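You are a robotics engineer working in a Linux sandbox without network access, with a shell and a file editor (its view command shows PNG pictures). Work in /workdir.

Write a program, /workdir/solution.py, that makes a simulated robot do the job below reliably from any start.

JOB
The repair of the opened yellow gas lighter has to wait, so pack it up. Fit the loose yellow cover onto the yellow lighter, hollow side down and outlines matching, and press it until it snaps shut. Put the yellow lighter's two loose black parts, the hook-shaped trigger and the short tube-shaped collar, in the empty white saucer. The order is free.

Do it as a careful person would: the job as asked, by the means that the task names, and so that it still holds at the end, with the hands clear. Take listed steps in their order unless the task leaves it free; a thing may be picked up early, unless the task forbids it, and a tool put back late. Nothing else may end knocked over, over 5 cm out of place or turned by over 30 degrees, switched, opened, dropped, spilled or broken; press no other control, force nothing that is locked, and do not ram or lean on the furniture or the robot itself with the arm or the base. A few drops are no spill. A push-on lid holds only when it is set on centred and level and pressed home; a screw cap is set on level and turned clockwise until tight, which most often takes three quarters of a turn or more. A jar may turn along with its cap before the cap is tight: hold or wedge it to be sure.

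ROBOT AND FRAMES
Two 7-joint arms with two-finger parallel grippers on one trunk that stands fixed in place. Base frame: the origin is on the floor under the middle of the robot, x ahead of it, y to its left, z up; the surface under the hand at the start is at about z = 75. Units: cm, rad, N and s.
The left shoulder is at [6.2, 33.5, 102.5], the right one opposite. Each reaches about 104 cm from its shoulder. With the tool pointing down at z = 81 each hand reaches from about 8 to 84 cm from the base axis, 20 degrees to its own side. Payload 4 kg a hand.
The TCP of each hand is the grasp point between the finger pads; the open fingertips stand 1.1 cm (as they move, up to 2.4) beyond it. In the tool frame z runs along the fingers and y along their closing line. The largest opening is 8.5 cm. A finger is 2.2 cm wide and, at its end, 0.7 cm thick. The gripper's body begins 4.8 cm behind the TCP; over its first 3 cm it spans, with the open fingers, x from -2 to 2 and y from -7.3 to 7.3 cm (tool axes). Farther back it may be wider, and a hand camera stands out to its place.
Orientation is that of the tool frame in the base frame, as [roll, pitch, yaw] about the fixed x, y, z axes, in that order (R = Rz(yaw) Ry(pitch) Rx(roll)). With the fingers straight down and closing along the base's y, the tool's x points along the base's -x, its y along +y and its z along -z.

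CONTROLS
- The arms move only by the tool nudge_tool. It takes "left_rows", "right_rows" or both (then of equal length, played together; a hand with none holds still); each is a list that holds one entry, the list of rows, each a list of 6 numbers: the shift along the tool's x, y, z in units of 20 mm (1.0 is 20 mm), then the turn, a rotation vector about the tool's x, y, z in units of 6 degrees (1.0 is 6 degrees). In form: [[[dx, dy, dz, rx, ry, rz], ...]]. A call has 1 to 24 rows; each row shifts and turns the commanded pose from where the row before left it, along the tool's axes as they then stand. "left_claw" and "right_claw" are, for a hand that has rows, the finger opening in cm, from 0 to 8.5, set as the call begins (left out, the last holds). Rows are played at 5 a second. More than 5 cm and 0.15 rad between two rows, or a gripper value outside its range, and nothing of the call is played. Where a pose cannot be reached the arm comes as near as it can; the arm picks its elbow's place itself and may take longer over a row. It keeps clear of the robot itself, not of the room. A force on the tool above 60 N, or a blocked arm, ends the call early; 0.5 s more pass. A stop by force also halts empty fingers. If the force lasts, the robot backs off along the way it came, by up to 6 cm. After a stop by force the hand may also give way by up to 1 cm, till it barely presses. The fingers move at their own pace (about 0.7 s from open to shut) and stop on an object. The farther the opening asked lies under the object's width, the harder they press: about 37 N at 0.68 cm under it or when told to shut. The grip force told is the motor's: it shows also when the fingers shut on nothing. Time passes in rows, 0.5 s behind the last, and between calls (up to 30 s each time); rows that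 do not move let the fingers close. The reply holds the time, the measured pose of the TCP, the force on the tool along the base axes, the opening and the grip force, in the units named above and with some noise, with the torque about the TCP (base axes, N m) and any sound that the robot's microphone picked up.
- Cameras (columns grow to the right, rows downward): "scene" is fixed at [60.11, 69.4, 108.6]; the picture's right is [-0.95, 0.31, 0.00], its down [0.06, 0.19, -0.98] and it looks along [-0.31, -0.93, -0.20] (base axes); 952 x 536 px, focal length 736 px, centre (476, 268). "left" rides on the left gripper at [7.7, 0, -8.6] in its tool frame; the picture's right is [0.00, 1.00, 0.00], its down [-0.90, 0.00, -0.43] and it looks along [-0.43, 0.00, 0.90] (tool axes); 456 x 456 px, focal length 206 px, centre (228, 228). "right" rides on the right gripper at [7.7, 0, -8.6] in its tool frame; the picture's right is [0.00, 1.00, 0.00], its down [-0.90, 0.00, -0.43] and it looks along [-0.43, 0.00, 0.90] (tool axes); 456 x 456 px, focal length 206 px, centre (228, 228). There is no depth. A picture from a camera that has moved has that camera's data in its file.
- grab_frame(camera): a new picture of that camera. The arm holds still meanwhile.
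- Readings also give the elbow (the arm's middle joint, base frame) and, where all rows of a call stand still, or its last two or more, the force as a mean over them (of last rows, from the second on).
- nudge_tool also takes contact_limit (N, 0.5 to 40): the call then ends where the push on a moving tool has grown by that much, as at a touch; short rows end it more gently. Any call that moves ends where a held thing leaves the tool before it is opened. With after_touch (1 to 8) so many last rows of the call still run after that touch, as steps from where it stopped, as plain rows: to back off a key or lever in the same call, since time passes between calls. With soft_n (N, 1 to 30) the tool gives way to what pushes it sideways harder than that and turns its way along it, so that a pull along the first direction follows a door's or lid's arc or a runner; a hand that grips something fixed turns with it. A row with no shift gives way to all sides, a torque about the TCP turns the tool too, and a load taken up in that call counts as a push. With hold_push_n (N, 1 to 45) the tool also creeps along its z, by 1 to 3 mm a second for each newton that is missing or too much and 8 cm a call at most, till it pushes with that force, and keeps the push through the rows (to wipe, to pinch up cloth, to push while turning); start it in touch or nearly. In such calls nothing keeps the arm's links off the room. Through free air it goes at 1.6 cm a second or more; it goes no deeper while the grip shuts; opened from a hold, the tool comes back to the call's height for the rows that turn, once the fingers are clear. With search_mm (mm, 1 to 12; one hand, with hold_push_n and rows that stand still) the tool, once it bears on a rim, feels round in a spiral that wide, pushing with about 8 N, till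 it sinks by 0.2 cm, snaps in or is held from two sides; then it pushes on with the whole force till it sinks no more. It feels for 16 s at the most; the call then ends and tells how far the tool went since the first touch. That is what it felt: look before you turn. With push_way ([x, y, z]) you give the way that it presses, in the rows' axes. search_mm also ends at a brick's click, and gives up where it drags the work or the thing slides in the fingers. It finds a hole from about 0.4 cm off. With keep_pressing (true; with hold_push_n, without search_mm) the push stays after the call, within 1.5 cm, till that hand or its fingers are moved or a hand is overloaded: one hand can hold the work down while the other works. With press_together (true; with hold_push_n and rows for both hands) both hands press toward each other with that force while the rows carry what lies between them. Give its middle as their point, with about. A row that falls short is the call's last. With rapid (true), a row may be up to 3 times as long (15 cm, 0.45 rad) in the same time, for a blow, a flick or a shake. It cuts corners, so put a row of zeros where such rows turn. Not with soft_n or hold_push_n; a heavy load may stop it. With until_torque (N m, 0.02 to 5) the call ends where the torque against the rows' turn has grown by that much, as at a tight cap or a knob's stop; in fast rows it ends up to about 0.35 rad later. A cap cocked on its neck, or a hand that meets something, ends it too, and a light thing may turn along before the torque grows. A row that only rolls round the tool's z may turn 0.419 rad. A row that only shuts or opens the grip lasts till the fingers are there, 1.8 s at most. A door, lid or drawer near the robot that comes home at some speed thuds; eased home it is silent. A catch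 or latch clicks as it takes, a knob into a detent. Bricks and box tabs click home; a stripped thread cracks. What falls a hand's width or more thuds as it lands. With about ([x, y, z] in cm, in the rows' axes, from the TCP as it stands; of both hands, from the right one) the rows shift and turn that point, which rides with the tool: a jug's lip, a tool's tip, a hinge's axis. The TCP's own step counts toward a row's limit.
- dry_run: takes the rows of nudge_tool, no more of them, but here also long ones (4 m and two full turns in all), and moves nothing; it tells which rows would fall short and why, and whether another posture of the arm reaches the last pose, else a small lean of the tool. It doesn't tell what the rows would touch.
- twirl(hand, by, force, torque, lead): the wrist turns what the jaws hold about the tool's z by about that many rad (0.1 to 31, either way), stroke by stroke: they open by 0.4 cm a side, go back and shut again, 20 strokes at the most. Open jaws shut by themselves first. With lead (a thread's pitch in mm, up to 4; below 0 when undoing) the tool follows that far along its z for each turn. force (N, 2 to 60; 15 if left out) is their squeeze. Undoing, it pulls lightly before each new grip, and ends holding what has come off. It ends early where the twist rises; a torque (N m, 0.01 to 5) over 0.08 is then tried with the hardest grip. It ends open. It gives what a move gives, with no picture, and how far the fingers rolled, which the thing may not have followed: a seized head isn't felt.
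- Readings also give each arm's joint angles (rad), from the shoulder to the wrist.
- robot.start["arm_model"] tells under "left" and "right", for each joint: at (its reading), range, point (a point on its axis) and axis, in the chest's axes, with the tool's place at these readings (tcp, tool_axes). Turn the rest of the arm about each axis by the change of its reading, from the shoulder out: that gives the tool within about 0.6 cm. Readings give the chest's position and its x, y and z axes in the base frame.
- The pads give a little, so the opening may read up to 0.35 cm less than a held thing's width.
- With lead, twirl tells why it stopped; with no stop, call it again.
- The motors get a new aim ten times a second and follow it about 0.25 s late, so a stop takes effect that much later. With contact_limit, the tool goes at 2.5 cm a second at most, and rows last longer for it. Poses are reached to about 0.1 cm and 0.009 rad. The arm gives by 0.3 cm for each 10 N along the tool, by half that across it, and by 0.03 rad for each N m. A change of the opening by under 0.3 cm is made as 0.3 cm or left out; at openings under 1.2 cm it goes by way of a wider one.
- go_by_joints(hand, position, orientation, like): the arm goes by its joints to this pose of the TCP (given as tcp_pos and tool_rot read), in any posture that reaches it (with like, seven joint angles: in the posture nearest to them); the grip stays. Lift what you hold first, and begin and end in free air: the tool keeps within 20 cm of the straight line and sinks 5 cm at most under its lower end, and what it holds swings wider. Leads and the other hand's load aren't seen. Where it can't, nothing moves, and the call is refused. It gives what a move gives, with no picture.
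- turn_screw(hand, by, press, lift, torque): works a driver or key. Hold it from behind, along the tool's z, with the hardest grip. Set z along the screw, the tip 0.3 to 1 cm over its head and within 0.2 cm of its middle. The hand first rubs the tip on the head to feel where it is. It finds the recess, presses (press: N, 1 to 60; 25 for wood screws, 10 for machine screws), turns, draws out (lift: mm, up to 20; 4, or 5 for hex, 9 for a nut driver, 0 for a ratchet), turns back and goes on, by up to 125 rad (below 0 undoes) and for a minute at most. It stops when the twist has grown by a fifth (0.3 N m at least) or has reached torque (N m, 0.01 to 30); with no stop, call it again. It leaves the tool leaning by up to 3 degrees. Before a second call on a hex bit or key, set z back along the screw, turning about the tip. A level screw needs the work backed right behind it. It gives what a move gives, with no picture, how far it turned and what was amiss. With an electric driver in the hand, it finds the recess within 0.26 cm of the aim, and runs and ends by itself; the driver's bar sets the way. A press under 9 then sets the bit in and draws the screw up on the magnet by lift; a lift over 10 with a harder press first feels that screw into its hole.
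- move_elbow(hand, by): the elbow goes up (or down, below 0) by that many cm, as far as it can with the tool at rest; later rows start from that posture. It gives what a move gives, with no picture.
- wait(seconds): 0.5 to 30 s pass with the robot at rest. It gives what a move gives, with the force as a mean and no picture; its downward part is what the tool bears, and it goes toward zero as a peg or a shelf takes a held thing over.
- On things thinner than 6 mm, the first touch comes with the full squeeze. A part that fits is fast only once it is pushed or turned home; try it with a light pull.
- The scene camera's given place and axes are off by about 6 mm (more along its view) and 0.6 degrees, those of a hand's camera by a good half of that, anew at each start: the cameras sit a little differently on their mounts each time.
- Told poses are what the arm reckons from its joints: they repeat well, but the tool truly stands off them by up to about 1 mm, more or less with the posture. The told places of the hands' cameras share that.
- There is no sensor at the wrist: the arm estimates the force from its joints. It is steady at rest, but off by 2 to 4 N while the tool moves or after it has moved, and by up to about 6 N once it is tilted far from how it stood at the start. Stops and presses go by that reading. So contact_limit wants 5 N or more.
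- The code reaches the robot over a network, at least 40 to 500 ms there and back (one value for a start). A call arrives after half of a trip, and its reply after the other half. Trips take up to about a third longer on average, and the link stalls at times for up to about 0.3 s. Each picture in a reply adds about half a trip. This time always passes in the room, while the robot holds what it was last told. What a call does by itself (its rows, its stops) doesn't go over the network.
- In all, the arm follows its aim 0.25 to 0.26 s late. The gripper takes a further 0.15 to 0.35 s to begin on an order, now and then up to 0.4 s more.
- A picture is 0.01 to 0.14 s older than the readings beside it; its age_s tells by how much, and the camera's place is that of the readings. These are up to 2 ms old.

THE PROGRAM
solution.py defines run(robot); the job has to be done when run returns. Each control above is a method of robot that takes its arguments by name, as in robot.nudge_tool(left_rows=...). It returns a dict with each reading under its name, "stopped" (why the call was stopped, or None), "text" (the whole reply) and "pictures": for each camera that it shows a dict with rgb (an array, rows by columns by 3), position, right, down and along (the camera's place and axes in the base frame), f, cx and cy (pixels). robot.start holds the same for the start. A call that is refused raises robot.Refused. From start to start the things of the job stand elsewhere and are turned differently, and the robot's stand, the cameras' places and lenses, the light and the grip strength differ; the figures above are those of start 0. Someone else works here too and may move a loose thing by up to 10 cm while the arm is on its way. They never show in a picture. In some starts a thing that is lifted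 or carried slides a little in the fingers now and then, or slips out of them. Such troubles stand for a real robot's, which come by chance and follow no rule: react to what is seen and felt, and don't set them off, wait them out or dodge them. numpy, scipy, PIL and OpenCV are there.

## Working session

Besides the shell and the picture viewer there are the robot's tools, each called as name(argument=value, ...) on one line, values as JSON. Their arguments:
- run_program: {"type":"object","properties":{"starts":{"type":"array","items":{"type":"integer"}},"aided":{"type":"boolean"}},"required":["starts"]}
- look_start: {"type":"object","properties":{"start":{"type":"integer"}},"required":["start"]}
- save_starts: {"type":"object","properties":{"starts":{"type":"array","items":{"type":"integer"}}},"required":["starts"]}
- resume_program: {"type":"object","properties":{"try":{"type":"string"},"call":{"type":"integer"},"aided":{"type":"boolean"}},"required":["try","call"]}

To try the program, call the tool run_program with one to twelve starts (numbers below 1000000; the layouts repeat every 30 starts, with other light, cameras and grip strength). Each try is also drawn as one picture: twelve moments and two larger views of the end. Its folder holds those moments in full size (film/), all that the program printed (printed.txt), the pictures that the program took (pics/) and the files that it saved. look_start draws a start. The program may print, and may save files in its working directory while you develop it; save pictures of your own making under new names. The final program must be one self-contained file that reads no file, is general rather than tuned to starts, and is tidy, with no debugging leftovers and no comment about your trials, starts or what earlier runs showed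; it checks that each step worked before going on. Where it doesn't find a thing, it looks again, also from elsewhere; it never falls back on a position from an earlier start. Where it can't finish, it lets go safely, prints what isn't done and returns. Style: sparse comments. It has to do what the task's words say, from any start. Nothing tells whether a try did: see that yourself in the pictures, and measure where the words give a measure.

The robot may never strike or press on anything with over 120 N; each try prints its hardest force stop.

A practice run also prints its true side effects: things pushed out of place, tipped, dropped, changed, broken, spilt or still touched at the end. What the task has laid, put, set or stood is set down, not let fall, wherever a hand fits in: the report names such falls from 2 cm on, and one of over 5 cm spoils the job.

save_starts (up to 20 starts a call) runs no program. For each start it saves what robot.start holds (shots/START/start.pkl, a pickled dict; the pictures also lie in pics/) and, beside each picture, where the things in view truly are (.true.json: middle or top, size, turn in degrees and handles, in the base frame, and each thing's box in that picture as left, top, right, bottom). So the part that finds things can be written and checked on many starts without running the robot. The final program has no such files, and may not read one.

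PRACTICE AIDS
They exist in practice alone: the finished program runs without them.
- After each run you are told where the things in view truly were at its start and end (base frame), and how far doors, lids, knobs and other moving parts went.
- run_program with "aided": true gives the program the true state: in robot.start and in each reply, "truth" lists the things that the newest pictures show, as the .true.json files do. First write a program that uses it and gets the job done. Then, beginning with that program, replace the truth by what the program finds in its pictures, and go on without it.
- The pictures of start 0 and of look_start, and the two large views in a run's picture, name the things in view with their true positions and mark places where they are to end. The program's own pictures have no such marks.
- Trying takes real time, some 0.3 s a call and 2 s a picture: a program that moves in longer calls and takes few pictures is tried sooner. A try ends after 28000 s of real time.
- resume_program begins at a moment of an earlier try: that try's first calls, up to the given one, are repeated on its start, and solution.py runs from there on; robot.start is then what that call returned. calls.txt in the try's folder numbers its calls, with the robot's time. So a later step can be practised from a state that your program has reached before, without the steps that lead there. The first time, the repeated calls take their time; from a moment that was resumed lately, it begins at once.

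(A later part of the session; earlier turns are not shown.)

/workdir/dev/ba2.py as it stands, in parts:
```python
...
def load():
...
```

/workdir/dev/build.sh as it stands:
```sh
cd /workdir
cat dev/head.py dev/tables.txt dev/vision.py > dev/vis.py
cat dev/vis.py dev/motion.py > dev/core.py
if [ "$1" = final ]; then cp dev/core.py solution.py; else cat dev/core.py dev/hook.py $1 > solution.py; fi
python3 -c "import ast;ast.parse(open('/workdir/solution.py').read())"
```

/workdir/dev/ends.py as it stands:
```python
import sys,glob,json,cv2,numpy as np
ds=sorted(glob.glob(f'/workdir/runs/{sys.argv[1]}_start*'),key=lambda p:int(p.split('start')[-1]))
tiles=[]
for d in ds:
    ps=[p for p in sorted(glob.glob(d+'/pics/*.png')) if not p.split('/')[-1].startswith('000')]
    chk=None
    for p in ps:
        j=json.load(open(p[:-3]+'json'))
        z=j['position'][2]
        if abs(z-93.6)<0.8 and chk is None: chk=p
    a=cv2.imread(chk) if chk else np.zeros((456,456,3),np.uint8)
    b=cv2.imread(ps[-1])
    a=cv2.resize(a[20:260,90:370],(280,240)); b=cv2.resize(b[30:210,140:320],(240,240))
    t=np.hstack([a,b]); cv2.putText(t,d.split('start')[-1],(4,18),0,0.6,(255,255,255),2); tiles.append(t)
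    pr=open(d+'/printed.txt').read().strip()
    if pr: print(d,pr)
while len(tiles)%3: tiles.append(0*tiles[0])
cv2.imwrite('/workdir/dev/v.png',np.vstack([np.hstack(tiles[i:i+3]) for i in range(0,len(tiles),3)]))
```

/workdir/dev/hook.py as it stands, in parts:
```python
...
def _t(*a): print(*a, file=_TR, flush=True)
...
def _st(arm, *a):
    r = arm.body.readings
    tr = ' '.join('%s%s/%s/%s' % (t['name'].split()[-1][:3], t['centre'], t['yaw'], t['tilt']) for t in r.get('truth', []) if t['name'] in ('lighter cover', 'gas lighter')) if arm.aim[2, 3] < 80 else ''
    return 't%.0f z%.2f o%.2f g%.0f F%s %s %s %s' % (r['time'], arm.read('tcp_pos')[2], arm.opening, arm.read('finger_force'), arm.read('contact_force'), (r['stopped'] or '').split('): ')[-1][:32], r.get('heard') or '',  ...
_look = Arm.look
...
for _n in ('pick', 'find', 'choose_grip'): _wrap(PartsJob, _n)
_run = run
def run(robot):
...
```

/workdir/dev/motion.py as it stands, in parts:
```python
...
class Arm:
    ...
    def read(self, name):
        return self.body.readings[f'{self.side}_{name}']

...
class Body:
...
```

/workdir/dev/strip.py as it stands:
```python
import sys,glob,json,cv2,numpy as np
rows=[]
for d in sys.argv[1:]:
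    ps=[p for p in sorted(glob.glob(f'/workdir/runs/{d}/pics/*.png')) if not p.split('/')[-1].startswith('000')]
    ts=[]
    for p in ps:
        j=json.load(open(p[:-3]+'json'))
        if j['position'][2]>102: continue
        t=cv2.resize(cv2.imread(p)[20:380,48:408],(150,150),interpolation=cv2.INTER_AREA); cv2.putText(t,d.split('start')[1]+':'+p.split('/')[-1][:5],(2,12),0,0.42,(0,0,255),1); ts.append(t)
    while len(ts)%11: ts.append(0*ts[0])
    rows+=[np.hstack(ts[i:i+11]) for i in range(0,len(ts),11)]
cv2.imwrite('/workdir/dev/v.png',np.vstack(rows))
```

View /workdir/dev/v.png

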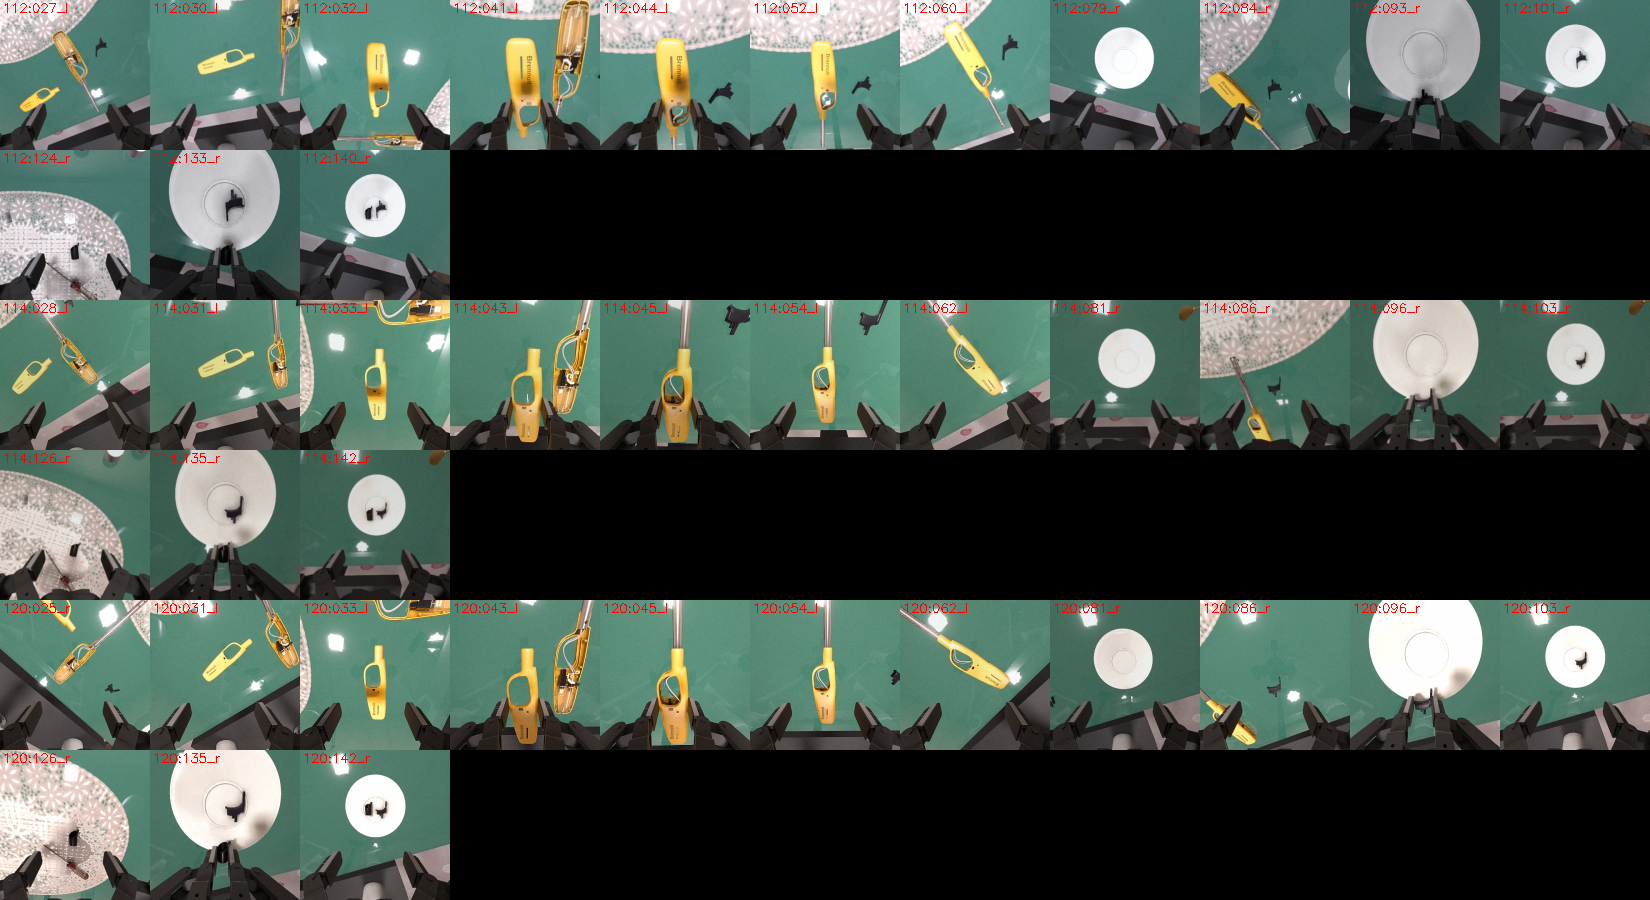

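run_program(starts=[121,122,123,124,125,126,127,128,129])

```text
start 121: the program ran to its end; ended at 213 s after 102 calls; force stops 0; side effects: none; picture: runs/024_start121/film.png
truly, at the start (base frame, cm): gas lighter middle [43.1, 0.5, 75.7], turned 0.0 degrees; lighter trigger middle [36.4, -16.8, 75.4], turned 41.0 degrees; parts saucer middle [39.4, -34.7, 76.0], turned 80.0 degrees; lighter collar middle [74.0, -11.6, 75.9], turned -174.0 degrees; lighter cover middle [42.5, 13.7, 75.5], turned -90.0 degrees; ignition wire middle [40.5, 0.8, 76.1]; gas hose middle [39.8, 0.5, 75.6]; yellow lighter igniter button middle [37.7, 1.1, 75.9], slid to -0.0 (shut 0.0, open 0.4); yellow lighter gas lever middle [36.6, 0.1, 76.1], slid to -0.0 (shut 0.0, open 0.4); tape roll middle [67.2, 24.5, 76.3], turned -70.0 degrees; lace mat middle [70.0, 0.0, 75.0], its own corners [[57.6, 17.3, 75.0], [57.6, -17.4, 75.0], [82.4, -17.4, 75.0], [82.4, 17.3, 75.0]], 100% lying open; yellow lighter flame lever middle [35.7, -1.2, 75.9], turned to 0.0 degrees (shut -14.0, open 14.0); small screwdriver middle [67.5, -10.7, 75.8], turned 51.0 degrees; spare slide catch middle [81.0, 2.4, 75.3], turned 16.0 degrees; tweezers middle [60.5, 37.6, 75.4], turned -8.0 degrees; tweezer arm middle [60.0, 38.1, 75.4], turned to -0.0 degrees (shut 0.0, open 4.0)
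truly, at the end (base frame, cm): gas lighter middle [43.2, 0.5, 75.7], turned 0.0 degrees; lighter trigger middle [39.0, -35.8, 76.0], turned 76.0 degrees; parts saucer middle [39.4, -34.7, 76.0], turned 80.0 degrees; lighter collar middle [39.5, -32.1, 76.4], turned 179.0 degrees; pliers middle [59.8, 46.2, 75.8], turned -22.0 degrees; tweezers middle [60.5, 37.6, 75.4], turned -8.0 degrees; tweezer arm middle [60.0, 38.1, 75.4], turned to -0.0 degrees (shut 0.0, open 4.0); candle snuffer middle [58.6, -61.7, 76.6], turned -78.0 degrees; magnifying glass middle [62.0, 66.0, 75.9], turned -65.0 degrees
truly, parts that move: yellow lighter igniter button slides from 0 (shut) to 4 (open) mm: -0 at the start, -0 to -0 on the way, -0 at the end; yellow lighter gas lever slides from 0 (shut) to 4 (open) mm: -0 at the start, -0 to -0 on the way, -0 at the end; yellow lighter flame lever turns from -14 (shut) to 14 (open) degrees: 0 at the start, 0 to 0 on the way, 0 at the end; tweezer arm turns from 0 (shut) to 4 (open) degrees: -0 at the start, -0 to -0 on the way, -0 at the end

start 122: the program ran to its end; ended at 184 s after 102 calls; force stops 0; side effects: none; picture: runs/024_start122/film.png
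truly, at the start (base frame, cm): gas lighter middle [38.1, 5.5, 75.7], turned 0.0 degrees; lighter trigger middle [24.5, -11.2, 75.4], turned -25.0 degrees; parts saucer middle [39.4, -30.6, 76.0], turned -164.0 degrees; lighter collar middle [69.0, -6.6, 75.9], turned -174.0 degrees; nozzle insulator middle [58.7, -0.5, 75.4], turned -62.0 degrees; lace mat middle [65.0, 5.0, 75.0], its own corners [[52.6, 22.3, 75.0], [52.6, -12.4, 75.0], [77.4, -12.4, 75.0], [77.4, 22.3, 75.0]], 100% lying open; small screwdriver middle [62.5, -5.7, 75.8], turned 51.0 degrees; lighter cover middle [37.5, 18.7, 75.5], turned -90.0 degrees; ignition wire middle [35.5, 5.8, 76.1]; tape roll middle [62.2, 29.5, 76.3], turned -70.0 degrees; gas hose middle [34.8, 5.5, 75.6]; yellow lighter igniter button middle [32.7, 6.1, 75.9], slid to -0.0 (shut 0.0, open 0.4); yellow lighter gas lever middle [31.6, 5.1, 76.1], slid to -0.0 (shut 0.0, open 0.4); yellow lighter flame lever middle [30.7, 3.8, 75.9], turned to 0.0 degrees (shut -14.0, open 14.0); spare slide catch middle [76.0, 7.4, 75.3], turned 16.0 degrees; can cap middle [75.0, -48.0, 91.1], turned 110.0 degrees
truly, at the end (base frame, cm): gas lighter middle [38.1, 5.5, 75.7], turned 0.0 degrees; lighter trigger middle [39.4, -33.1, 76.0], turned -92.0 degrees; parts saucer middle [39.4, -30.7, 76.0], turned -164.0 degrees; lighter collar middle [39.5, -29.4, 76.4], turned -176.0 degrees; pliers middle [54.8, 51.2, 75.8], turned -22.0 degrees; tweezers middle [55.5, 42.6, 75.4], turned -8.0 degrees; candle snuffer middle [53.6, -56.7, 76.6], turned -78.0 degrees; tweezer arm middle [55.0, 43.1, 75.4], turned to -0.0 degrees (shut 0.0, open 4.0); sponge middle [63.0, -61.0, 76.6]; tape roll middle [62.2, 29.5, 76.3], turned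 -70.0 degrees
truly, parts that move: yellow lighter igniter button slides from 0 (shut) to 4 (open) mm: -0 at the start, -0 to -0 on the way, -0 at the end; yellow lighter gas lever slides from 0 (shut) to 4 (open) mm: -0 at the start, -0 to -0 on the way, -0 at the end; yellow lighter flame lever turns from -14 (shut) to 14 (open) degrees: 0 at the start, 0 to 0 on the way, 0 at the end; tweezer arm turns from 0 (shut) to 4 (open) degrees: -0 at the start, -0 to -0 on the way, -0 at the end

start 123: the program ran to its end; ended at 377 s after 207 calls; force stops 0; side effects: none; picture: runs/024_start123/film.png
truly, at the start (base frame, cm): gas lighter middle [43.1, 15.5, 75.7], turned 0.0 degrees; lighter trigger middle [34.4, 21.7, 75.4], turned 14.0 degrees; parts saucer middle [36.4, -1.2, 76.0], turned 59.0 degrees; lighter collar middle [74.0, 3.4, 75.9], turned -174.0 degrees; tweezers middle [60.5, 52.6, 75.4], turned -8.0 degrees; tweezer arm middle [60.0, 53.1, 75.4], turned to -0.0 degrees (shut 0.0, open 4.0); pliers middle [59.8, 61.2, 75.8], turned -22.0 degrees; tape roll middle [67.2, 39.5, 76.3], turned -70.0 degrees; tape tile middle [73.5, 47.5, 75.1], turned -82.0 degrees; lighter cover middle [42.5, 28.7, 75.5], turned -90.0 degrees; small screwdriver middle [67.5, 4.3, 75.8], turned 51.0 degrees; yellow lighter flame lever middle [35.7, 13.8, 75.9], turned to 0.0 degrees (shut -14.0, open 14.0); ignition wire middle [40.5, 15.8, 76.1]; magnifying glass middle [62.0, 81.0, 75.9], turned -65.0 degrees; gas hose middle [39.8, 15.5, 75.6]; yellow lighter gas lever middle [36.6, 15.1, 76.1], slid to -0.0 (shut 0.0, open 0.4)
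truly, at the end (base frame, cm): gas lighter middle [43.2, 15.5, 75.7], turned 0.0 degrees; lighter trigger middle [37.8, -0.3, 76.0], turned -42.0 degrees; parts saucer middle [36.5, -1.3, 76.0], turned 62.0 degrees; lighter collar middle [38.0, 2.9, 76.9], turned -144.0 degrees; candle snuffer middle [58.6, -46.7, 76.6], turned -78.0 degrees; lighter cover middle [37.5, 15.5, 76.4], turned 0.0 degrees; sponge middle [68.0, -51.0, 76.6]; tape roll middle [67.2, 39.5, 76.3], turned -70.0 degrees
truly, parts that move: tweezer arm turns from 0 (shut) to 4 (open) degrees: -0 at the start, -0 to -0 on the way, -0 at the end; yellow lighter flame lever turns from -14 (shut) to 14 (open) degrees: 0 at the start, 0 to 0 on the way, 0 at the end; yellow lighter gas lever slides from 0 (shut) to 4 (open) mm: -0 at the start, -0 to -0 on the way, -0 at the end; yellow lighter igniter button slides from 0 (shut) to 4 (open) mm: -0 at the start, -0 to -0 on the way, -0 at the end

start 124: the program ran to its end; ended at 176 s after 102 calls; force stops 0; side effects: none; picture: runs/024_start124/film.png
truly, at the start (base frame, cm): gas lighter middle [38.1, 0.5, 75.7], turned 0.0 degrees; lighter trigger middle [28.1, -27.2, 75.4], turned 154.0 degrees; parts saucer middle [31.4, -46.0, 76.0], turned 32.0 degrees; lighter collar middle [69.0, -11.6, 75.9], turned -174.0 degrees; spare screw middle [61.5, 16.4, 75.2], turned -133.0 degrees; nozzle insulator middle [58.7, -5.5, 75.4], turned -62.0 degrees; lace mat middle [65.0, 0.0, 75.0], its own corners [[52.6, 17.3, 75.0], [52.6, -17.4, 75.0], [77.4, -17.4, 75.0], [77.4, 17.3, 75.0]], 100% lying open; tape roll middle [62.2, 24.5, 76.3], turned -70.0 degrees; lighter cover middle [37.5, 13.7, 75.5],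 turned -90.0 degrees; ignition wire middle [35.5, 0.8, 76.1]; gas hose middle [34.8, 0.5, 75.6]; small screwdriver middle [62.5, -10.7, 75.8], turned 51.0 degrees; yellow lighter gas lever middle [31.6, 0.1, 76.1], slid to -0.0 (shut 0.0, open 0.4); yellow lighter flame lever middle [30.7, -1.2, 75.9], turned to 0.0 degrees (shut -14.0, open 14.0); can cap middle [75.0, -53.0, 91.1], turned 110.0 degrees; candle snuffer middle [53.6, -61.7, 76.6], turned -78.0 degrees
truly, at the end (base frame, cm): gas lighter middle [38.1, 0.4, 75.7], turned 0.0 degrees; lighter trigger middle [31.0, -47.7, 76.0], turned 57.0 degrees; parts saucer middle [31.4, -45.8, 76.0], turned 32.0 degrees; lighter collar middle [32.8, -44.2, 76.4], turned 153.0 degrees; pliers middle [54.8, 46.2, 75.8], turned -22.0 degrees; tweezers middle [55.5, 37.6, 75.4], turned -8.0 degrees; tweezer arm middle [55.0, 38.1, 75.4], turned to -0.0 degrees (shut 0.0, open 4.0); candle snuffer middle [53.6, -61.7, 76.6], turned -78.0 degrees; sponge middle [63.0, -66.0, 76.6]
truly, parts that move: yellow lighter gas lever slides from 0 (shut) to 4 (open) mm: -0 at the start, -0 to -0 on the way, -0 at the end; yellow lighter flame lever turns from -14 (shut) to 14 (open) degrees: 0 at the start, 0 to 0 on the way, 0 at the end; tweezer arm turns from 0 (shut) to 4 (open) degrees: -0 at the start, -0 to -0 on the way, -0 at the end; yellow lighter igniter button slides from 0 (shut) to 4 (open) mm: -0 at the start, -0 to -0 on the way, -0 at the end

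start 125: the program ran to its end; ended at 195 s after 102 calls; force stops 0; side effects: none; picture: runs/024_start125/film.png
truly, at the start (base frame, cm): gas lighter middle [43.1, 5.5, 75.7], turned 0.0 degrees; lighter trigger middle [39.4, -7.7, 75.4], turned 110.0 degrees; parts saucer middle [40.0, -40.4, 76.0], turned 164.0 degrees; lighter collar middle [74.0, -6.6, 75.9], turned -174.0 degrees; lighter cover middle [42.5, 18.7, 75.5], turned -90.0 degrees; ignition wire middle [40.5, 5.8, 76.1]; gas hose middle [39.8, 5.5, 75.6]; can cap middle [80.0, -48.0, 91.1], turned 110.0 degrees; yellow lighter igniter button middle [37.7, 6.1, 75.9], slid to -0.0 (shut 0.0, open 0.4); yellow lighter gas lever middle [36.6, 5.1, 76.1], slid to -0.0 (shut 0.0, open 0.4); nozzle insulator middle [63.7, -0.5, 75.4], turned -62.0 degrees; yellow lighter flame lever middle [35.7, 3.8, 75.9], turned to 0.0 degrees (shut -14.0, open 14.0); tape roll middle [67.2, 29.5, 76.3], turned -70.0 degrees; lace mat middle [70.0, 5.0, 75.0], its own corners [[57.6, 22.3, 75.0], [57.6, -12.4, 75.0], [82.4, -12.4, 75.0], [82.4, 22.3, 75.0]], 100% lying open; small screwdriver middle [67.5, -5.7, 75.8], turned 51.0 degrees; butane can middle [80.0, -48.0, 82.8], turned 110.0 degrees
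truly, at the end (base frame, cm): gas lighter middle [43.2, 5.4, 75.7], turned 0.0 degrees; lighter trigger middle [39.9, -41.7, 76.0], turned 67.0 degrees; parts saucer middle [40.0, -40.4, 76.0], turned 164.0 degrees; lighter collar middle [40.4, -38.5, 76.4], turned 171.0 degrees; tweezers middle [60.5, 42.6, 75.4], turned -8.0 degrees; candle snuffer middle [58.6, -56.7, 76.6], turned -78.0 degrees
truly, parts that move: yellow lighter igniter button slides from 0 (shut) to 4 (open) mm: -0 at the start, -0 to -0 on the way, -0 at the end; yellow lighter gas lever slides from 0 (shut) to 4 (open) mm: -0 at the start, -0 to -0 on the way, -0 at the end; yellow lighter flame lever turns from -14 (shut) to 14 (open) degrees: 0 at the start, 0 to 0 on the way, 0 at the end; tweezer arm turns from 0 (shut) to 4 (open) degrees: -0 at the start, -0 to -0 on the way, -0 at the end

start 126: the program ran to its end; ended at 182 s after 102 calls; force stops 0; side effects: none; picture: runs/024_start126/film.png
truly, at the start (base frame, cm): gas lighter middle [41.3, 9.2, 75.7], turned 13.0 degrees; lighter trigger middle [44.7, -1.7, 75.4], turned -107.0 degrees; parts saucer middle [40.2, -14.5, 76.0], turned -11.0 degrees; lighter collar middle [74.0, -1.6, 75.9], turned -174.0 degrees; lighter cover middle [42.5, 23.7, 75.5], turned -90.0 degrees; ignition wire middle [38.7, 8.9, 76.1]; spare screw middle [66.5, 26.4, 75.2], turned -133.0 degrees; gas hose middle [38.0, 8.4, 75.6]; yellow lighter igniter button middle [35.9, 8.7, 75.9], slid to -0.0 (shut 0.0, open 0.4); yellow lighter gas lever middle [35.0, 7.4, 76.1], slid to -0.0 (shut 0.0, open 0.4); tape roll middle [67.2, 34.5, 76.3], turned -70.0 degrees; yellow lighter flame lever middle [34.4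, 5.9, 75.9], turned to 0.0 degrees (shut -14.0, open 14.0); nozzle insulator middle [63.7, 4.5, 75.4], turned -62.0 degrees; lace mat middle [70.0, 10.0, 75.0], its own corners [[57.6, 27.3, 75.0], [57.6, -7.3, 75.0], [82.4, -7.3, 75.0], [82.4, 27.3, 75.0]], 100% lying open; tweezers middle [60.5, 47.6, 75.4], turned -8.0 degrees; tweezer arm middle [60.0, 48.1, 75.4], turned to -0.0 degrees (shut 0.0, open 4.0)
truly, at the end (base frame, cm): gas lighter middle [41.4, 9.2, 75.7], turned 12.0 degrees; lighter trigger middle [40.5, -16.0, 76.0], turned -72.0 degrees; parts saucer middle [40.2, -14.5, 76.0], turned -11.0 degrees; lighter collar middle [38.9, -12.9, 76.4], turned -149.0 degrees
truly, parts that move: yellow lighter igniter button slides from 0 (shut) to 4 (open) mm: -0 at the start, -0 to -0 on the way, -0 at the end; yellow lighter gas lever slides from 0 (shut) to 4 (open) mm: -0 at the start, -0 to -0 on the way, -0 at the end; yellow lighter flame lever turns from -14 (shut) to 14 (open) degrees: 0 at the start, 0 to 0 on the way, 0 at the end; tweezer arm turns from 0 (shut) to 4 (open) degrees: -0 at the start, -0 to -0 on the way, -0 at the end

start 127: the program ran to its end; ended at 227 s after 115 calls; force stops 0; side effects: none; picture: runs/024_start127/film.png
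truly, at the start (base frame, cm): gas lighter middle [45.1, -8.4, 75.7], turned 50.0 degrees; lighter trigger middle [34.9, 13.0, 75.4], turned -163.0 degrees; parts saucer middle [49.0, -35.0, 76.0], turned 93.0 degrees; lighter collar middle [74.0, -6.6, 75.9], turned -174.0 degrees; lighter cover middle [42.5, 18.7, 75.5], turned -90.0 degrees; yellow lighter flame lever middle [41.6, -15.2, 75.9], turned to 0.0 degrees (shut -14.0, open 14.0); ignition wire middle [43.2, -10.2, 76.1]; gas hose middle [43.0, -11.0, 75.6]; nozzle insulator middle [63.7, -0.5, 75.4], turned -62.0 degrees; small screwdriver middle [67.5, -5.7, 75.8], turned 51.0 degrees; lace mat middle [70.0, 5.0, 75.0], its own corners [[57.6, 22.3, 75.0], [57.6, -12.4, 75.0], [82.4, -12.4, 75.0], [82.4, 22.3, 75.0]], 100% lying open; tape roll middle [67.2, 29.5, 76.3], turned -70.0 degrees; can cap middle [80.0, -48.0, 91.1], turned 110.0 degrees; case screw middle [76.6, 0.4, 75.2], turned -117.0 degrees
truly, at the end (base frame, cm): gas lighter middle [45.2, -8.5, 75.7], turned 50.0 degrees; lighter trigger middle [49.0, -36.5, 76.0], turned 77.0 degrees; parts saucer middle [49.0, -35.1, 76.0], turned 93.0 degrees; lighter collar middle [49.1, -33.3, 76.4], turned 178.0 degrees; tweezers middle [60.5, 42.6, 75.4], turned -8.0 degrees; candle snuffer middle [58.6, -56.7, 76.6], turned -78.0 degrees; lighter cover middle [41.6, -12.8, 76.4], turned 50.0 degrees
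truly, parts that move: yellow lighter flame lever turns from -14 (shut) to 14 (open) degrees: 0 at the start, 0 to 0 on the way, 0 at the end; yellow lighter gas lever slides from 0 (shut) to 4 (open) mm: -0 at the start, -0 to -0 on the way, -0 at the end; tweezer arm turns from 0 (shut) to 4 (open) degrees: -0 at the start, -0 to -0 on the way, -0 at the end; yellow lighter igniter button slides from 0 (shut) to 4 (open) mm: -0 at the start, -0 to -0 on the way, -0 at the end

start 128: the program ran to its end; ended at 205 s after 104 calls; force stops 0; side effects: none; picture: runs/024_start128/film.png
truly, at the start (base frame, cm): gas lighter middle [49.0, 1.9, 75.7], turned 45.0 degrees; lighter trigger middle [31.7, -5.4, 75.4], turned 126.0 degrees; parts saucer middle [49.2, -28.7, 76.0], turned 57.0 degrees; lighter collar middle [74.0, -1.6, 75.9], turned -174.0 degrees; lighter cover middle [42.5, 23.7, 75.5], turned -90.0 degrees; ignition wire middle [46.9, 0.3, 76.1]; tape roll middle [67.2, 34.5, 76.3], turned -70.0 degrees; yellow lighter igniter button middle [44.7, -1.5, 75.9], slid to -0.0 (shut 0.0, open 0.4); lace mat middle [70.0, 10.0, 75.0], its own corners [[57.6, 27.3, 75.0], [57.6, -7.4, 75.0], [82.4, -7.4, 75.0], [82.4, 27.3, 75.0]], 100% lying open; yellow lighter gas lever middle [44.6, -3.0, 76.1], slid to -0.0 (shut 0.0, open 0.4); yellow lighter flame lever middle [44.9, -4.6, 75.9], turned to 0.0 degrees (shut -14.0, open 14.0); small screwdriver middle [67.5, -0.7, 75.8], turned 51.0 degrees; tweezers middle [60.5, 47.6, 75.4], turned -8.0 degrees; tweezer arm middle [60.0, 48.1, 75.4], turned to -0.0 degrees (shut 0.0, open 4.0); can cap middle [80.0, -43.0, 91.1], turned 110.0 degrees; tape tile middle [73.5, 42.5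, 75.1], turned -82.0 degrees
truly, at the end (base frame, cm): gas lighter middle [49.0, 1.9, 75.7], turned 46.0 degrees; lighter trigger middle [48.7, -30.4, 76.0], turned 86.0 degrees; parts saucer middle [49.1, -28.9, 76.0], turned 57.0 degrees; lighter collar middle [48.4, -27.4, 76.3], turned -172.0 degrees; candle snuffer middle [58.6, -51.7, 76.6], turned -78.0 degrees; tweezers middle [60.5, 47.6, 75.4], turned -8.0 degrees; pliers middle [59.8, 56.2, 75.8], turned -22.0 degrees; tweezer arm middle [60.0, 48.1, 75.4], turned to -0.0 degrees (shut 0.0, open 4.0)
truly, parts that move: yellow lighter igniter button slides from 0 (shut) to 4 (open) mm: -0 at the start, -0 to -0 on the way, -0 at the end; yellow lighter gas lever slides from 0 (shut) to 4 (open) mm: -0 at the start, -0 to -0 on the way, -0 at the end; yellow lighter flame lever turns from -14 (shut) to 14 (open) degrees: 0 at the start, 0 to 0 on the way, 0 at the end; tweezer arm turns from 0 (shut) to 4 (open) degrees: -0 at the start, -0 to -0 on the way, -0 at the end

start 129: the program ran to its end; ended at 181 s after 102 calls; force stops 0; side effects: none; picture: runs/024_start129/film.png
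truly, at the start (base frame, cm): gas lighter middle [48.1, 5.5, 75.7], turned 0.0 degrees; lighter trigger middle [53.3, -7.2, 75.4], turned 35.0 degrees; parts saucer middle [47.3, -23.6, 76.0], turned 62.0 degrees; lighter collar middle [79.0, -6.6, 75.9], turned -174.0 degrees; lighter cover middle [47.5, 18.7, 75.5], turned -90.0 degrees; ignition wire middle [45.5, 5.8, 76.1]; yellow lighter igniter button middle [42.7, 6.1, 75.9], slid to -0.0 (shut 0.0, open 0.4); gas hose middle [44.8, 5.5, 75.6]; yellow lighter gas lever middle [41.6, 5.1, 76.1], slid to -0.0 (shut 0.0, open 0.4); yellow lighter flame lever middle [40.7, 3.8, 75.9], turned to 0.0 degrees (shut -14.0, open 14.0); tape roll middle [72.2, 29.5, 76.3], turned -70.0 degrees; tweezers middle [65.5, 42.6, 75.4], turned -8.0 degrees; tweezer arm middle [65.0, 43.1, 75.4], turned to -0.0 degrees (shut 0.0, open 4.0); nozzle insulator middle [68.7, -0.5, 75.4], turned -62.0 degrees; tape strip middle [76.6, 35.4, 75.3], turned -82.0 degrees; lace mat middle [75.0, 5.0, 75.0], its own corners [[62.6, 22.3, 75.0], [62.6, -12.3, 75.0], [87.4, -12.3, 75.0], [87.4, 22.3, 75.0]], 100% lying open
truly, at the end (base frame, cm): gas lighter middle [48.2, 5.4, 75.7], turned 0.0 degrees; lighter trigger middle [47.7, -25.6, 76.0], turned 94.0 degrees; parts saucer middle [47.5, -23.9, 76.0], turned 61.0 degrees; lighter collar middle [47.0, -23.0, 76.4], turned -162.0 degrees; tweezers middle [65.5, 42.6, 75.4], turned -8.0 degrees; candle snuffer middle [63.6, -56.6, 76.6], turned -78.0 degrees; tweezer arm middle [65.0, 43.1, 75.4], turned to -0.0 degrees (shut 0.0, open 4.0)
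truly, parts that move: yellow lighter igniter button slides from 0 (shut) to 4 (open) mm: -0 at the start, -0 to -0 on the way, -0 at the end; yellow lighter gas lever slides from 0 (shut) to 4 (open) mm: -0 at the start, -0 to -0 on the way, -0 at the end; yellow lighter flame lever turns from -14 (shut) to 14 (open) degrees: 0 at the start, 0 to 0 on the way, 0 at the end; tweezer arm turns from 0 (shut) to 4 (open) degrees: -0 at the start, -0 to -0 on the way, -0 at the end
```

```bash
cd /workdir; python3 dev/ends.py 024
```

```text
(no output)
```

View /workdir/dev/v.png

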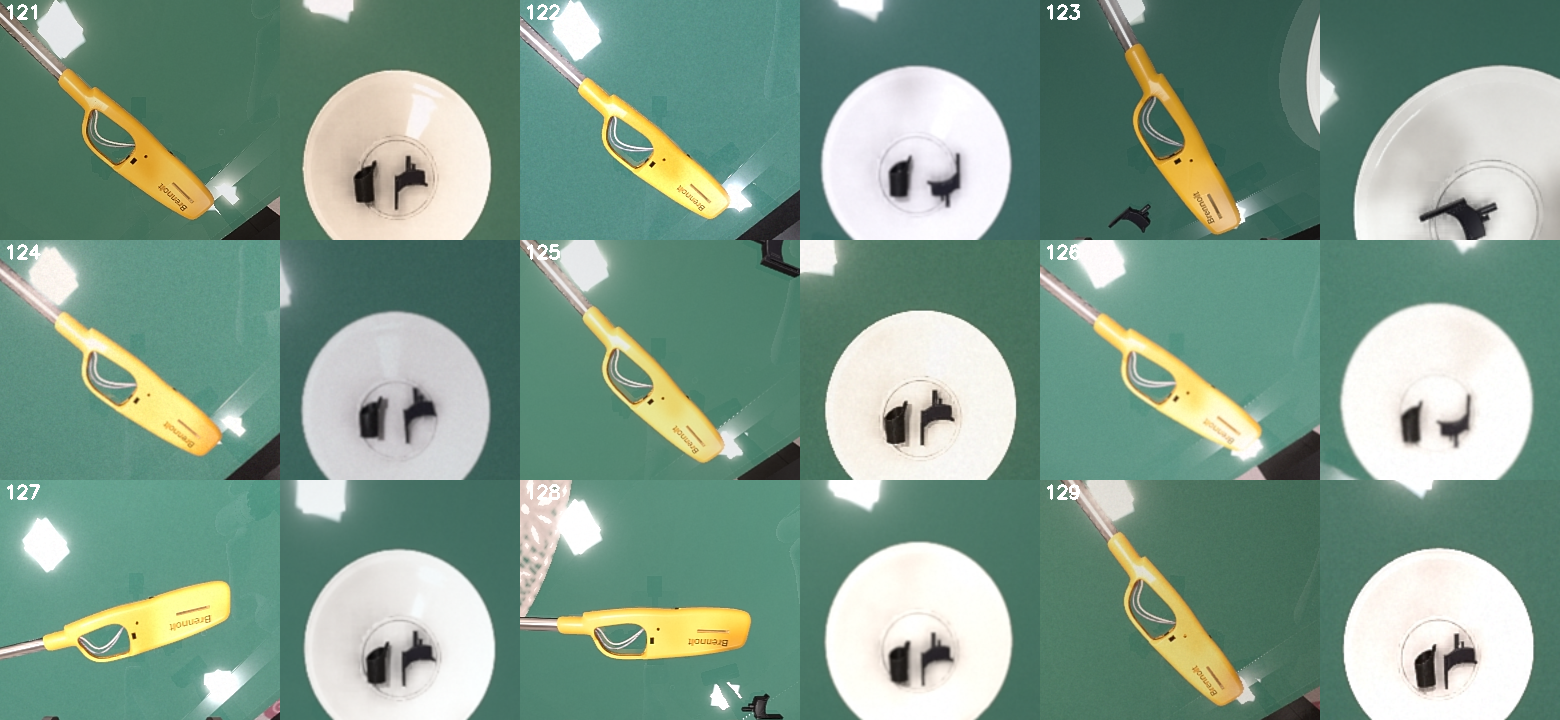

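```bash
cd /workdir; cat runs/024_start123/printed.txt; python3 dev/strip.py 024_start123 024_start127; tail -25 runs/024_start123/calls.txt | tr '\n' ';'
```

```text
183 338.3 s nudge_tool;184 340.6 s nudge_tool;185 340.6 s grab_frame;186 342.1 s nudge_tool;187 342.2 s grab_frame;188 344.9 s nudge_tool;189 344.9 s grab_frame;190 348.2 s nudge_tool;191 349.1 s nudge_tool;192 353.3 s nudge_tool;193 354.1 s nudge_tool;194 356.6 s nudge_tool;195 358.0 s nudge_tool;196 361.4 s nudge_tool;197 361.5 s grab_frame;198 362.4 s nudge_tool;199 366.4 s nudge_tool;200 368.3 s nudge_tool;201 369.1 s nudge_tool;202 370.5 s nudge_tool;203 370.6 s grab_frame;204 372.0 s nudge_tool;205 375.8 s nudge_tool;206 376.5 s nudge_tool;207 377.3 s nudge_tool;
```

View /workdir/dev/v.png

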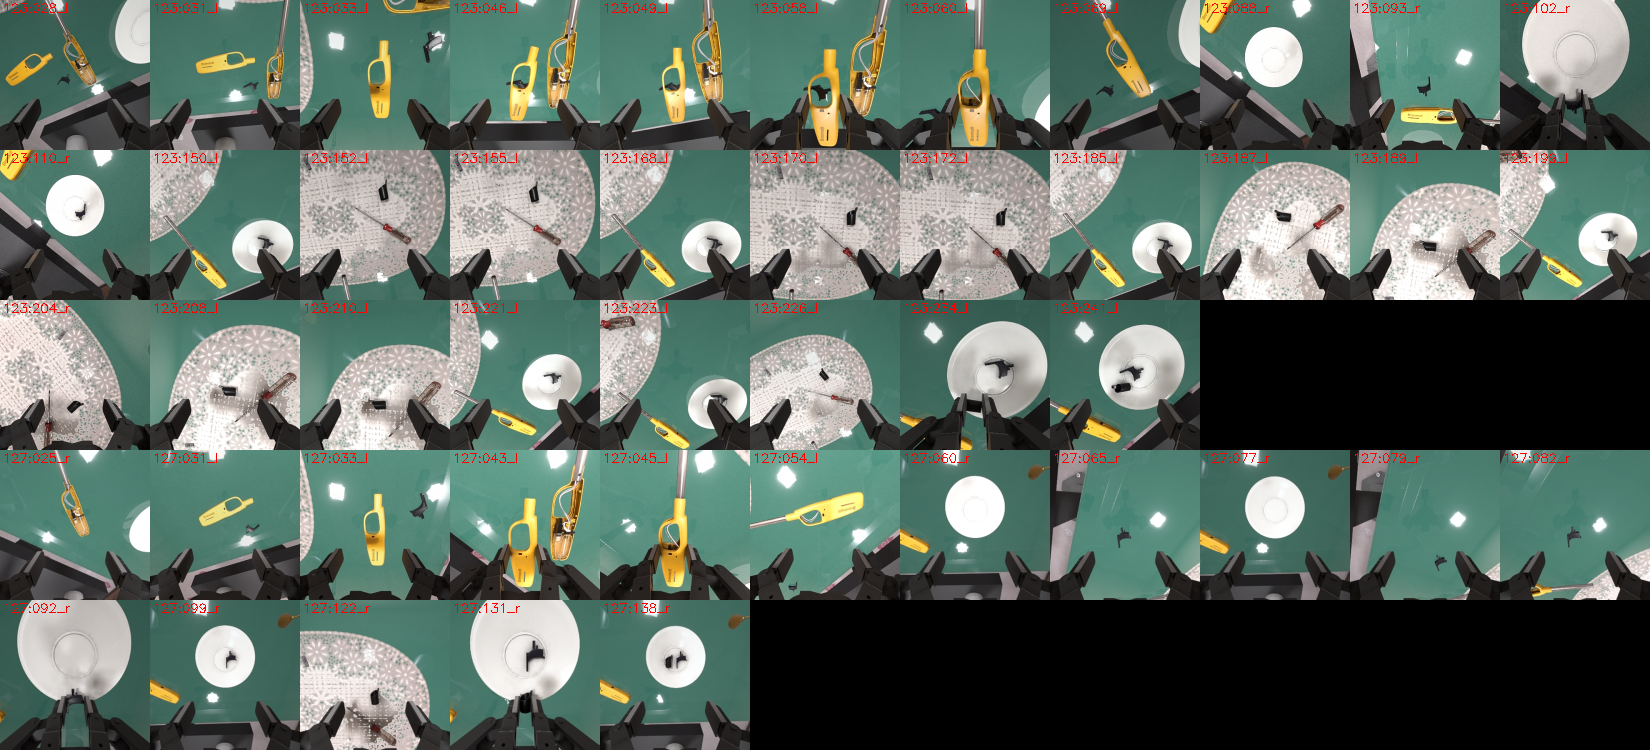

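View /workdir/runs/024_start123/film.png

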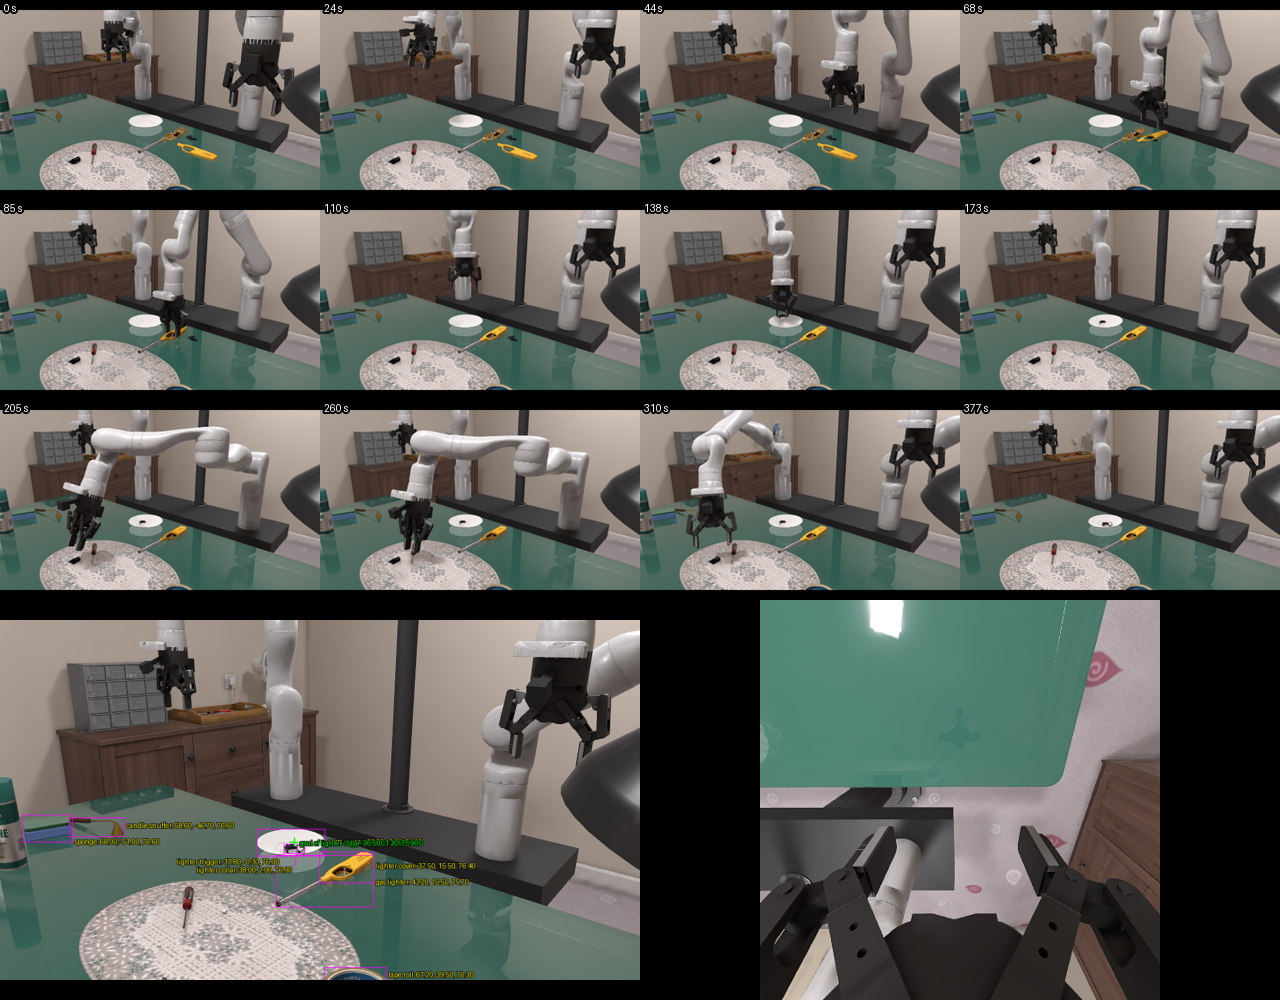

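```bash
cd /workdir; cp solution.py dev/final_v1.py; cp dev/motion.py dev/motion_v2.py
python3 - <<'E'
s=open('dev/hook.py').read()
s=s.replace("r.get('heard') or '', tr)","r.get('heard') or '', tr) + ' J' + str(np.array(arm.read('joint angles'))) + ' E' + str(np.array(arm.read('elbow')).round())")
s=s.replace("_run = run","_nudge = Body.nudge\ndef _nd(self, **a):\n    _nudge(self, **a)\n    if 'short' in self.readings['text'] or 'reach' in self.readings['text']: _t('TEXT', self.readings['text'][:400].replace('\\n', ' '))\nBody.nudge = _nd\n_run = run")
open('dev/hook.py','w').write(s)
E
sh dev/build.sh; python3 - <<'E'
import pickle,glob
p=sorted(glob.glob('/workdir/shots/*/start.pkl'))[0]
s=pickle.load(open(p,'rb'))
for side in ('left','right'):
    print(side, s['arm_model'][side])
E
```

```text
left {'at': [0.46722, 0.35395, -0.43965, 1.42471, 0.15027, 1.39399, 2.23524], 'range': [[-3.05433, 3.05433], [-2.19911, 2.19911], [-3.05433, 3.05433], [0.03491, 2.53073], [-3.05433, 3.05433], [-2.04204, 2.04204], [-3.05433, 3.05433]], 'point': [[6.0, 33.0, -12.84], [6.24, 33.48, 0.0], [13.04, 30.77, 19.73], [19.06, 27.08, 39.56], [31.19, 10.49, 36.04], [37.58, 2.25, 34.19], [37.59, 2.21, 17.45]], 'axis': [[0.0, 0.0, -1.0], [0.4503, 0.8929, 0.0], [0.3094, -0.1561, 0.938], [0.764, 0.6281, -0.1475], [0.6052, -0.7769, -0.1738], [0.7889, 0.6145, -0.0001], [0.0012, -0.0018, -1.0]], 'slides': [False, False, False, False, False, False, False], 'tcp': [37.61, 2.18, 3.24], 'tool_axes': [[-1.0, 0.0027, -0.0012], [0.0027, 1.0, -0.0018], [0.0012, -0.0018, -1.0]]}
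right {'at': [0.3742, 0.25569, 0.89989, 1.5783, -0.20333, 1.40412, -2.60019], 'range': [[-3.05433, 3.05433], [-2.19911, 2.19911], [-3.05433, 3.05433], [0.03491, 2.53073], [-3.05433, 3.05433], [-2.04204, 2.04204], [-3.05433, 3.05433]], 'point': [[6.0, -33.0, -12.84], [6.2, -33.5, 0.0], [11.38, -32.15, 20.35], [16.64, -29.66, 40.58], [34.55, -39.74, 37.03], [43.5, -45.12, 35.29], [43.54, -45.11, 18.54]], 'axis': [[0.0, 0.0, 1.0], [-0.3656, 0.9308, 0.0], [-0.2354, -0.0925, -0.9675], [0.4781, 0.8557, -0.1981], [-0.8444, 0.5098, 0.1645], [0.517, 0.856, 0.0011], [-0.0018, -0.0002, 1.0]], 'slides': [False, False, False, False, False, False, False], 'tcp': [43.56, -45.1, 4.34], 'tool_axes': [[-1.0, 0.002, -0.0018], [0.002, 1.0, 0.0002], [0.0018, 0.0002, -1.0]]}
```

run_program(starts=[123], aided=true)

```text
start 123: the program ran to its end; ended at 214 s after 117 calls; force stops 0; side effects: none; picture: runs/025_start123/film.png
truly, at the start (base frame, cm): gas lighter middle [43.1, 15.5, 75.7], turned 0.0 degrees; lighter trigger middle [34.4, 21.7, 75.4], turned 14.0 degrees; parts saucer middle [36.4, -1.2, 76.0], turned 59.0 degrees; lighter collar middle [74.0, 3.4, 75.9], turned -174.0 degrees; tweezers middle [60.5, 52.6, 75.4], turned -8.0 degrees; tweezer arm middle [60.0, 53.1, 75.4], turned to -0.0 degrees (shut 0.0, open 4.0); pliers middle [59.8, 61.2, 75.8], turned -22.0 degrees; tape roll middle [67.2, 39.5, 76.3], turned -70.0 degrees; tape tile middle [73.5, 47.5, 75.1], turned -82.0 degrees; lighter cover middle [42.5, 28.7, 75.5], turned -90.0 degrees; small screwdriver middle [67.5, 4.3, 75.8], turned 51.0 degrees; yellow lighter flame lever middle [35.7, 13.8, 75.9], turned to 0.0 degrees (shut -14.0, open 14.0); ignition wire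 middle [40.5, 15.8, 76.1]; magnifying glass middle [62.0, 81.0, 75.9], turned -65.0 degrees; gas hose middle [39.8, 15.5, 75.6]; yellow lighter gas lever middle [36.6, 15.1, 76.1], slid to -0.0 (shut 0.0, open 0.4)
truly, at the end (base frame, cm): gas lighter middle [43.2, 15.3, 75.7], turned -1.0 degrees; lighter trigger middle [35.3, -2.1, 76.0], turned 30.0 degrees; parts saucer middle [36.3, -1.4, 76.0], turned 58.0 degrees; lighter collar middle [38.2, 0.1, 76.4], turned 139.0 degrees; candle snuffer middle [58.6, -46.7, 76.6], turned -78.0 degrees; lighter cover middle [37.6, 15.4, 76.4], turned -1.0 degrees; ignition wire middle [40.6, 15.6, 76.1]; sponge middle [68.0, -51.0, 76.6]; tape roll middle [67.2, 39.5, 76.3], turned -70.0 degrees
truly, parts that move: tweezer arm turns from 0 (shut) to 4 (open) degrees: -0 at the start, -0 to -0 on the way, -0 at the end; yellow lighter flame lever turns from -14 (shut) to 14 (open) degrees: 0 at the start, 0 to 0 on the way, 0 at the end; yellow lighter gas lever slides from 0 (shut) to 4 (open) mm: -0 at the start, -0 to -0 on the way, -0 at the end; yellow lighter igniter button slides from 0 (shut) to 4 (open) mm: -0 at the start, -0 to -0 on the way, -0 at the end
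pictures 30
```

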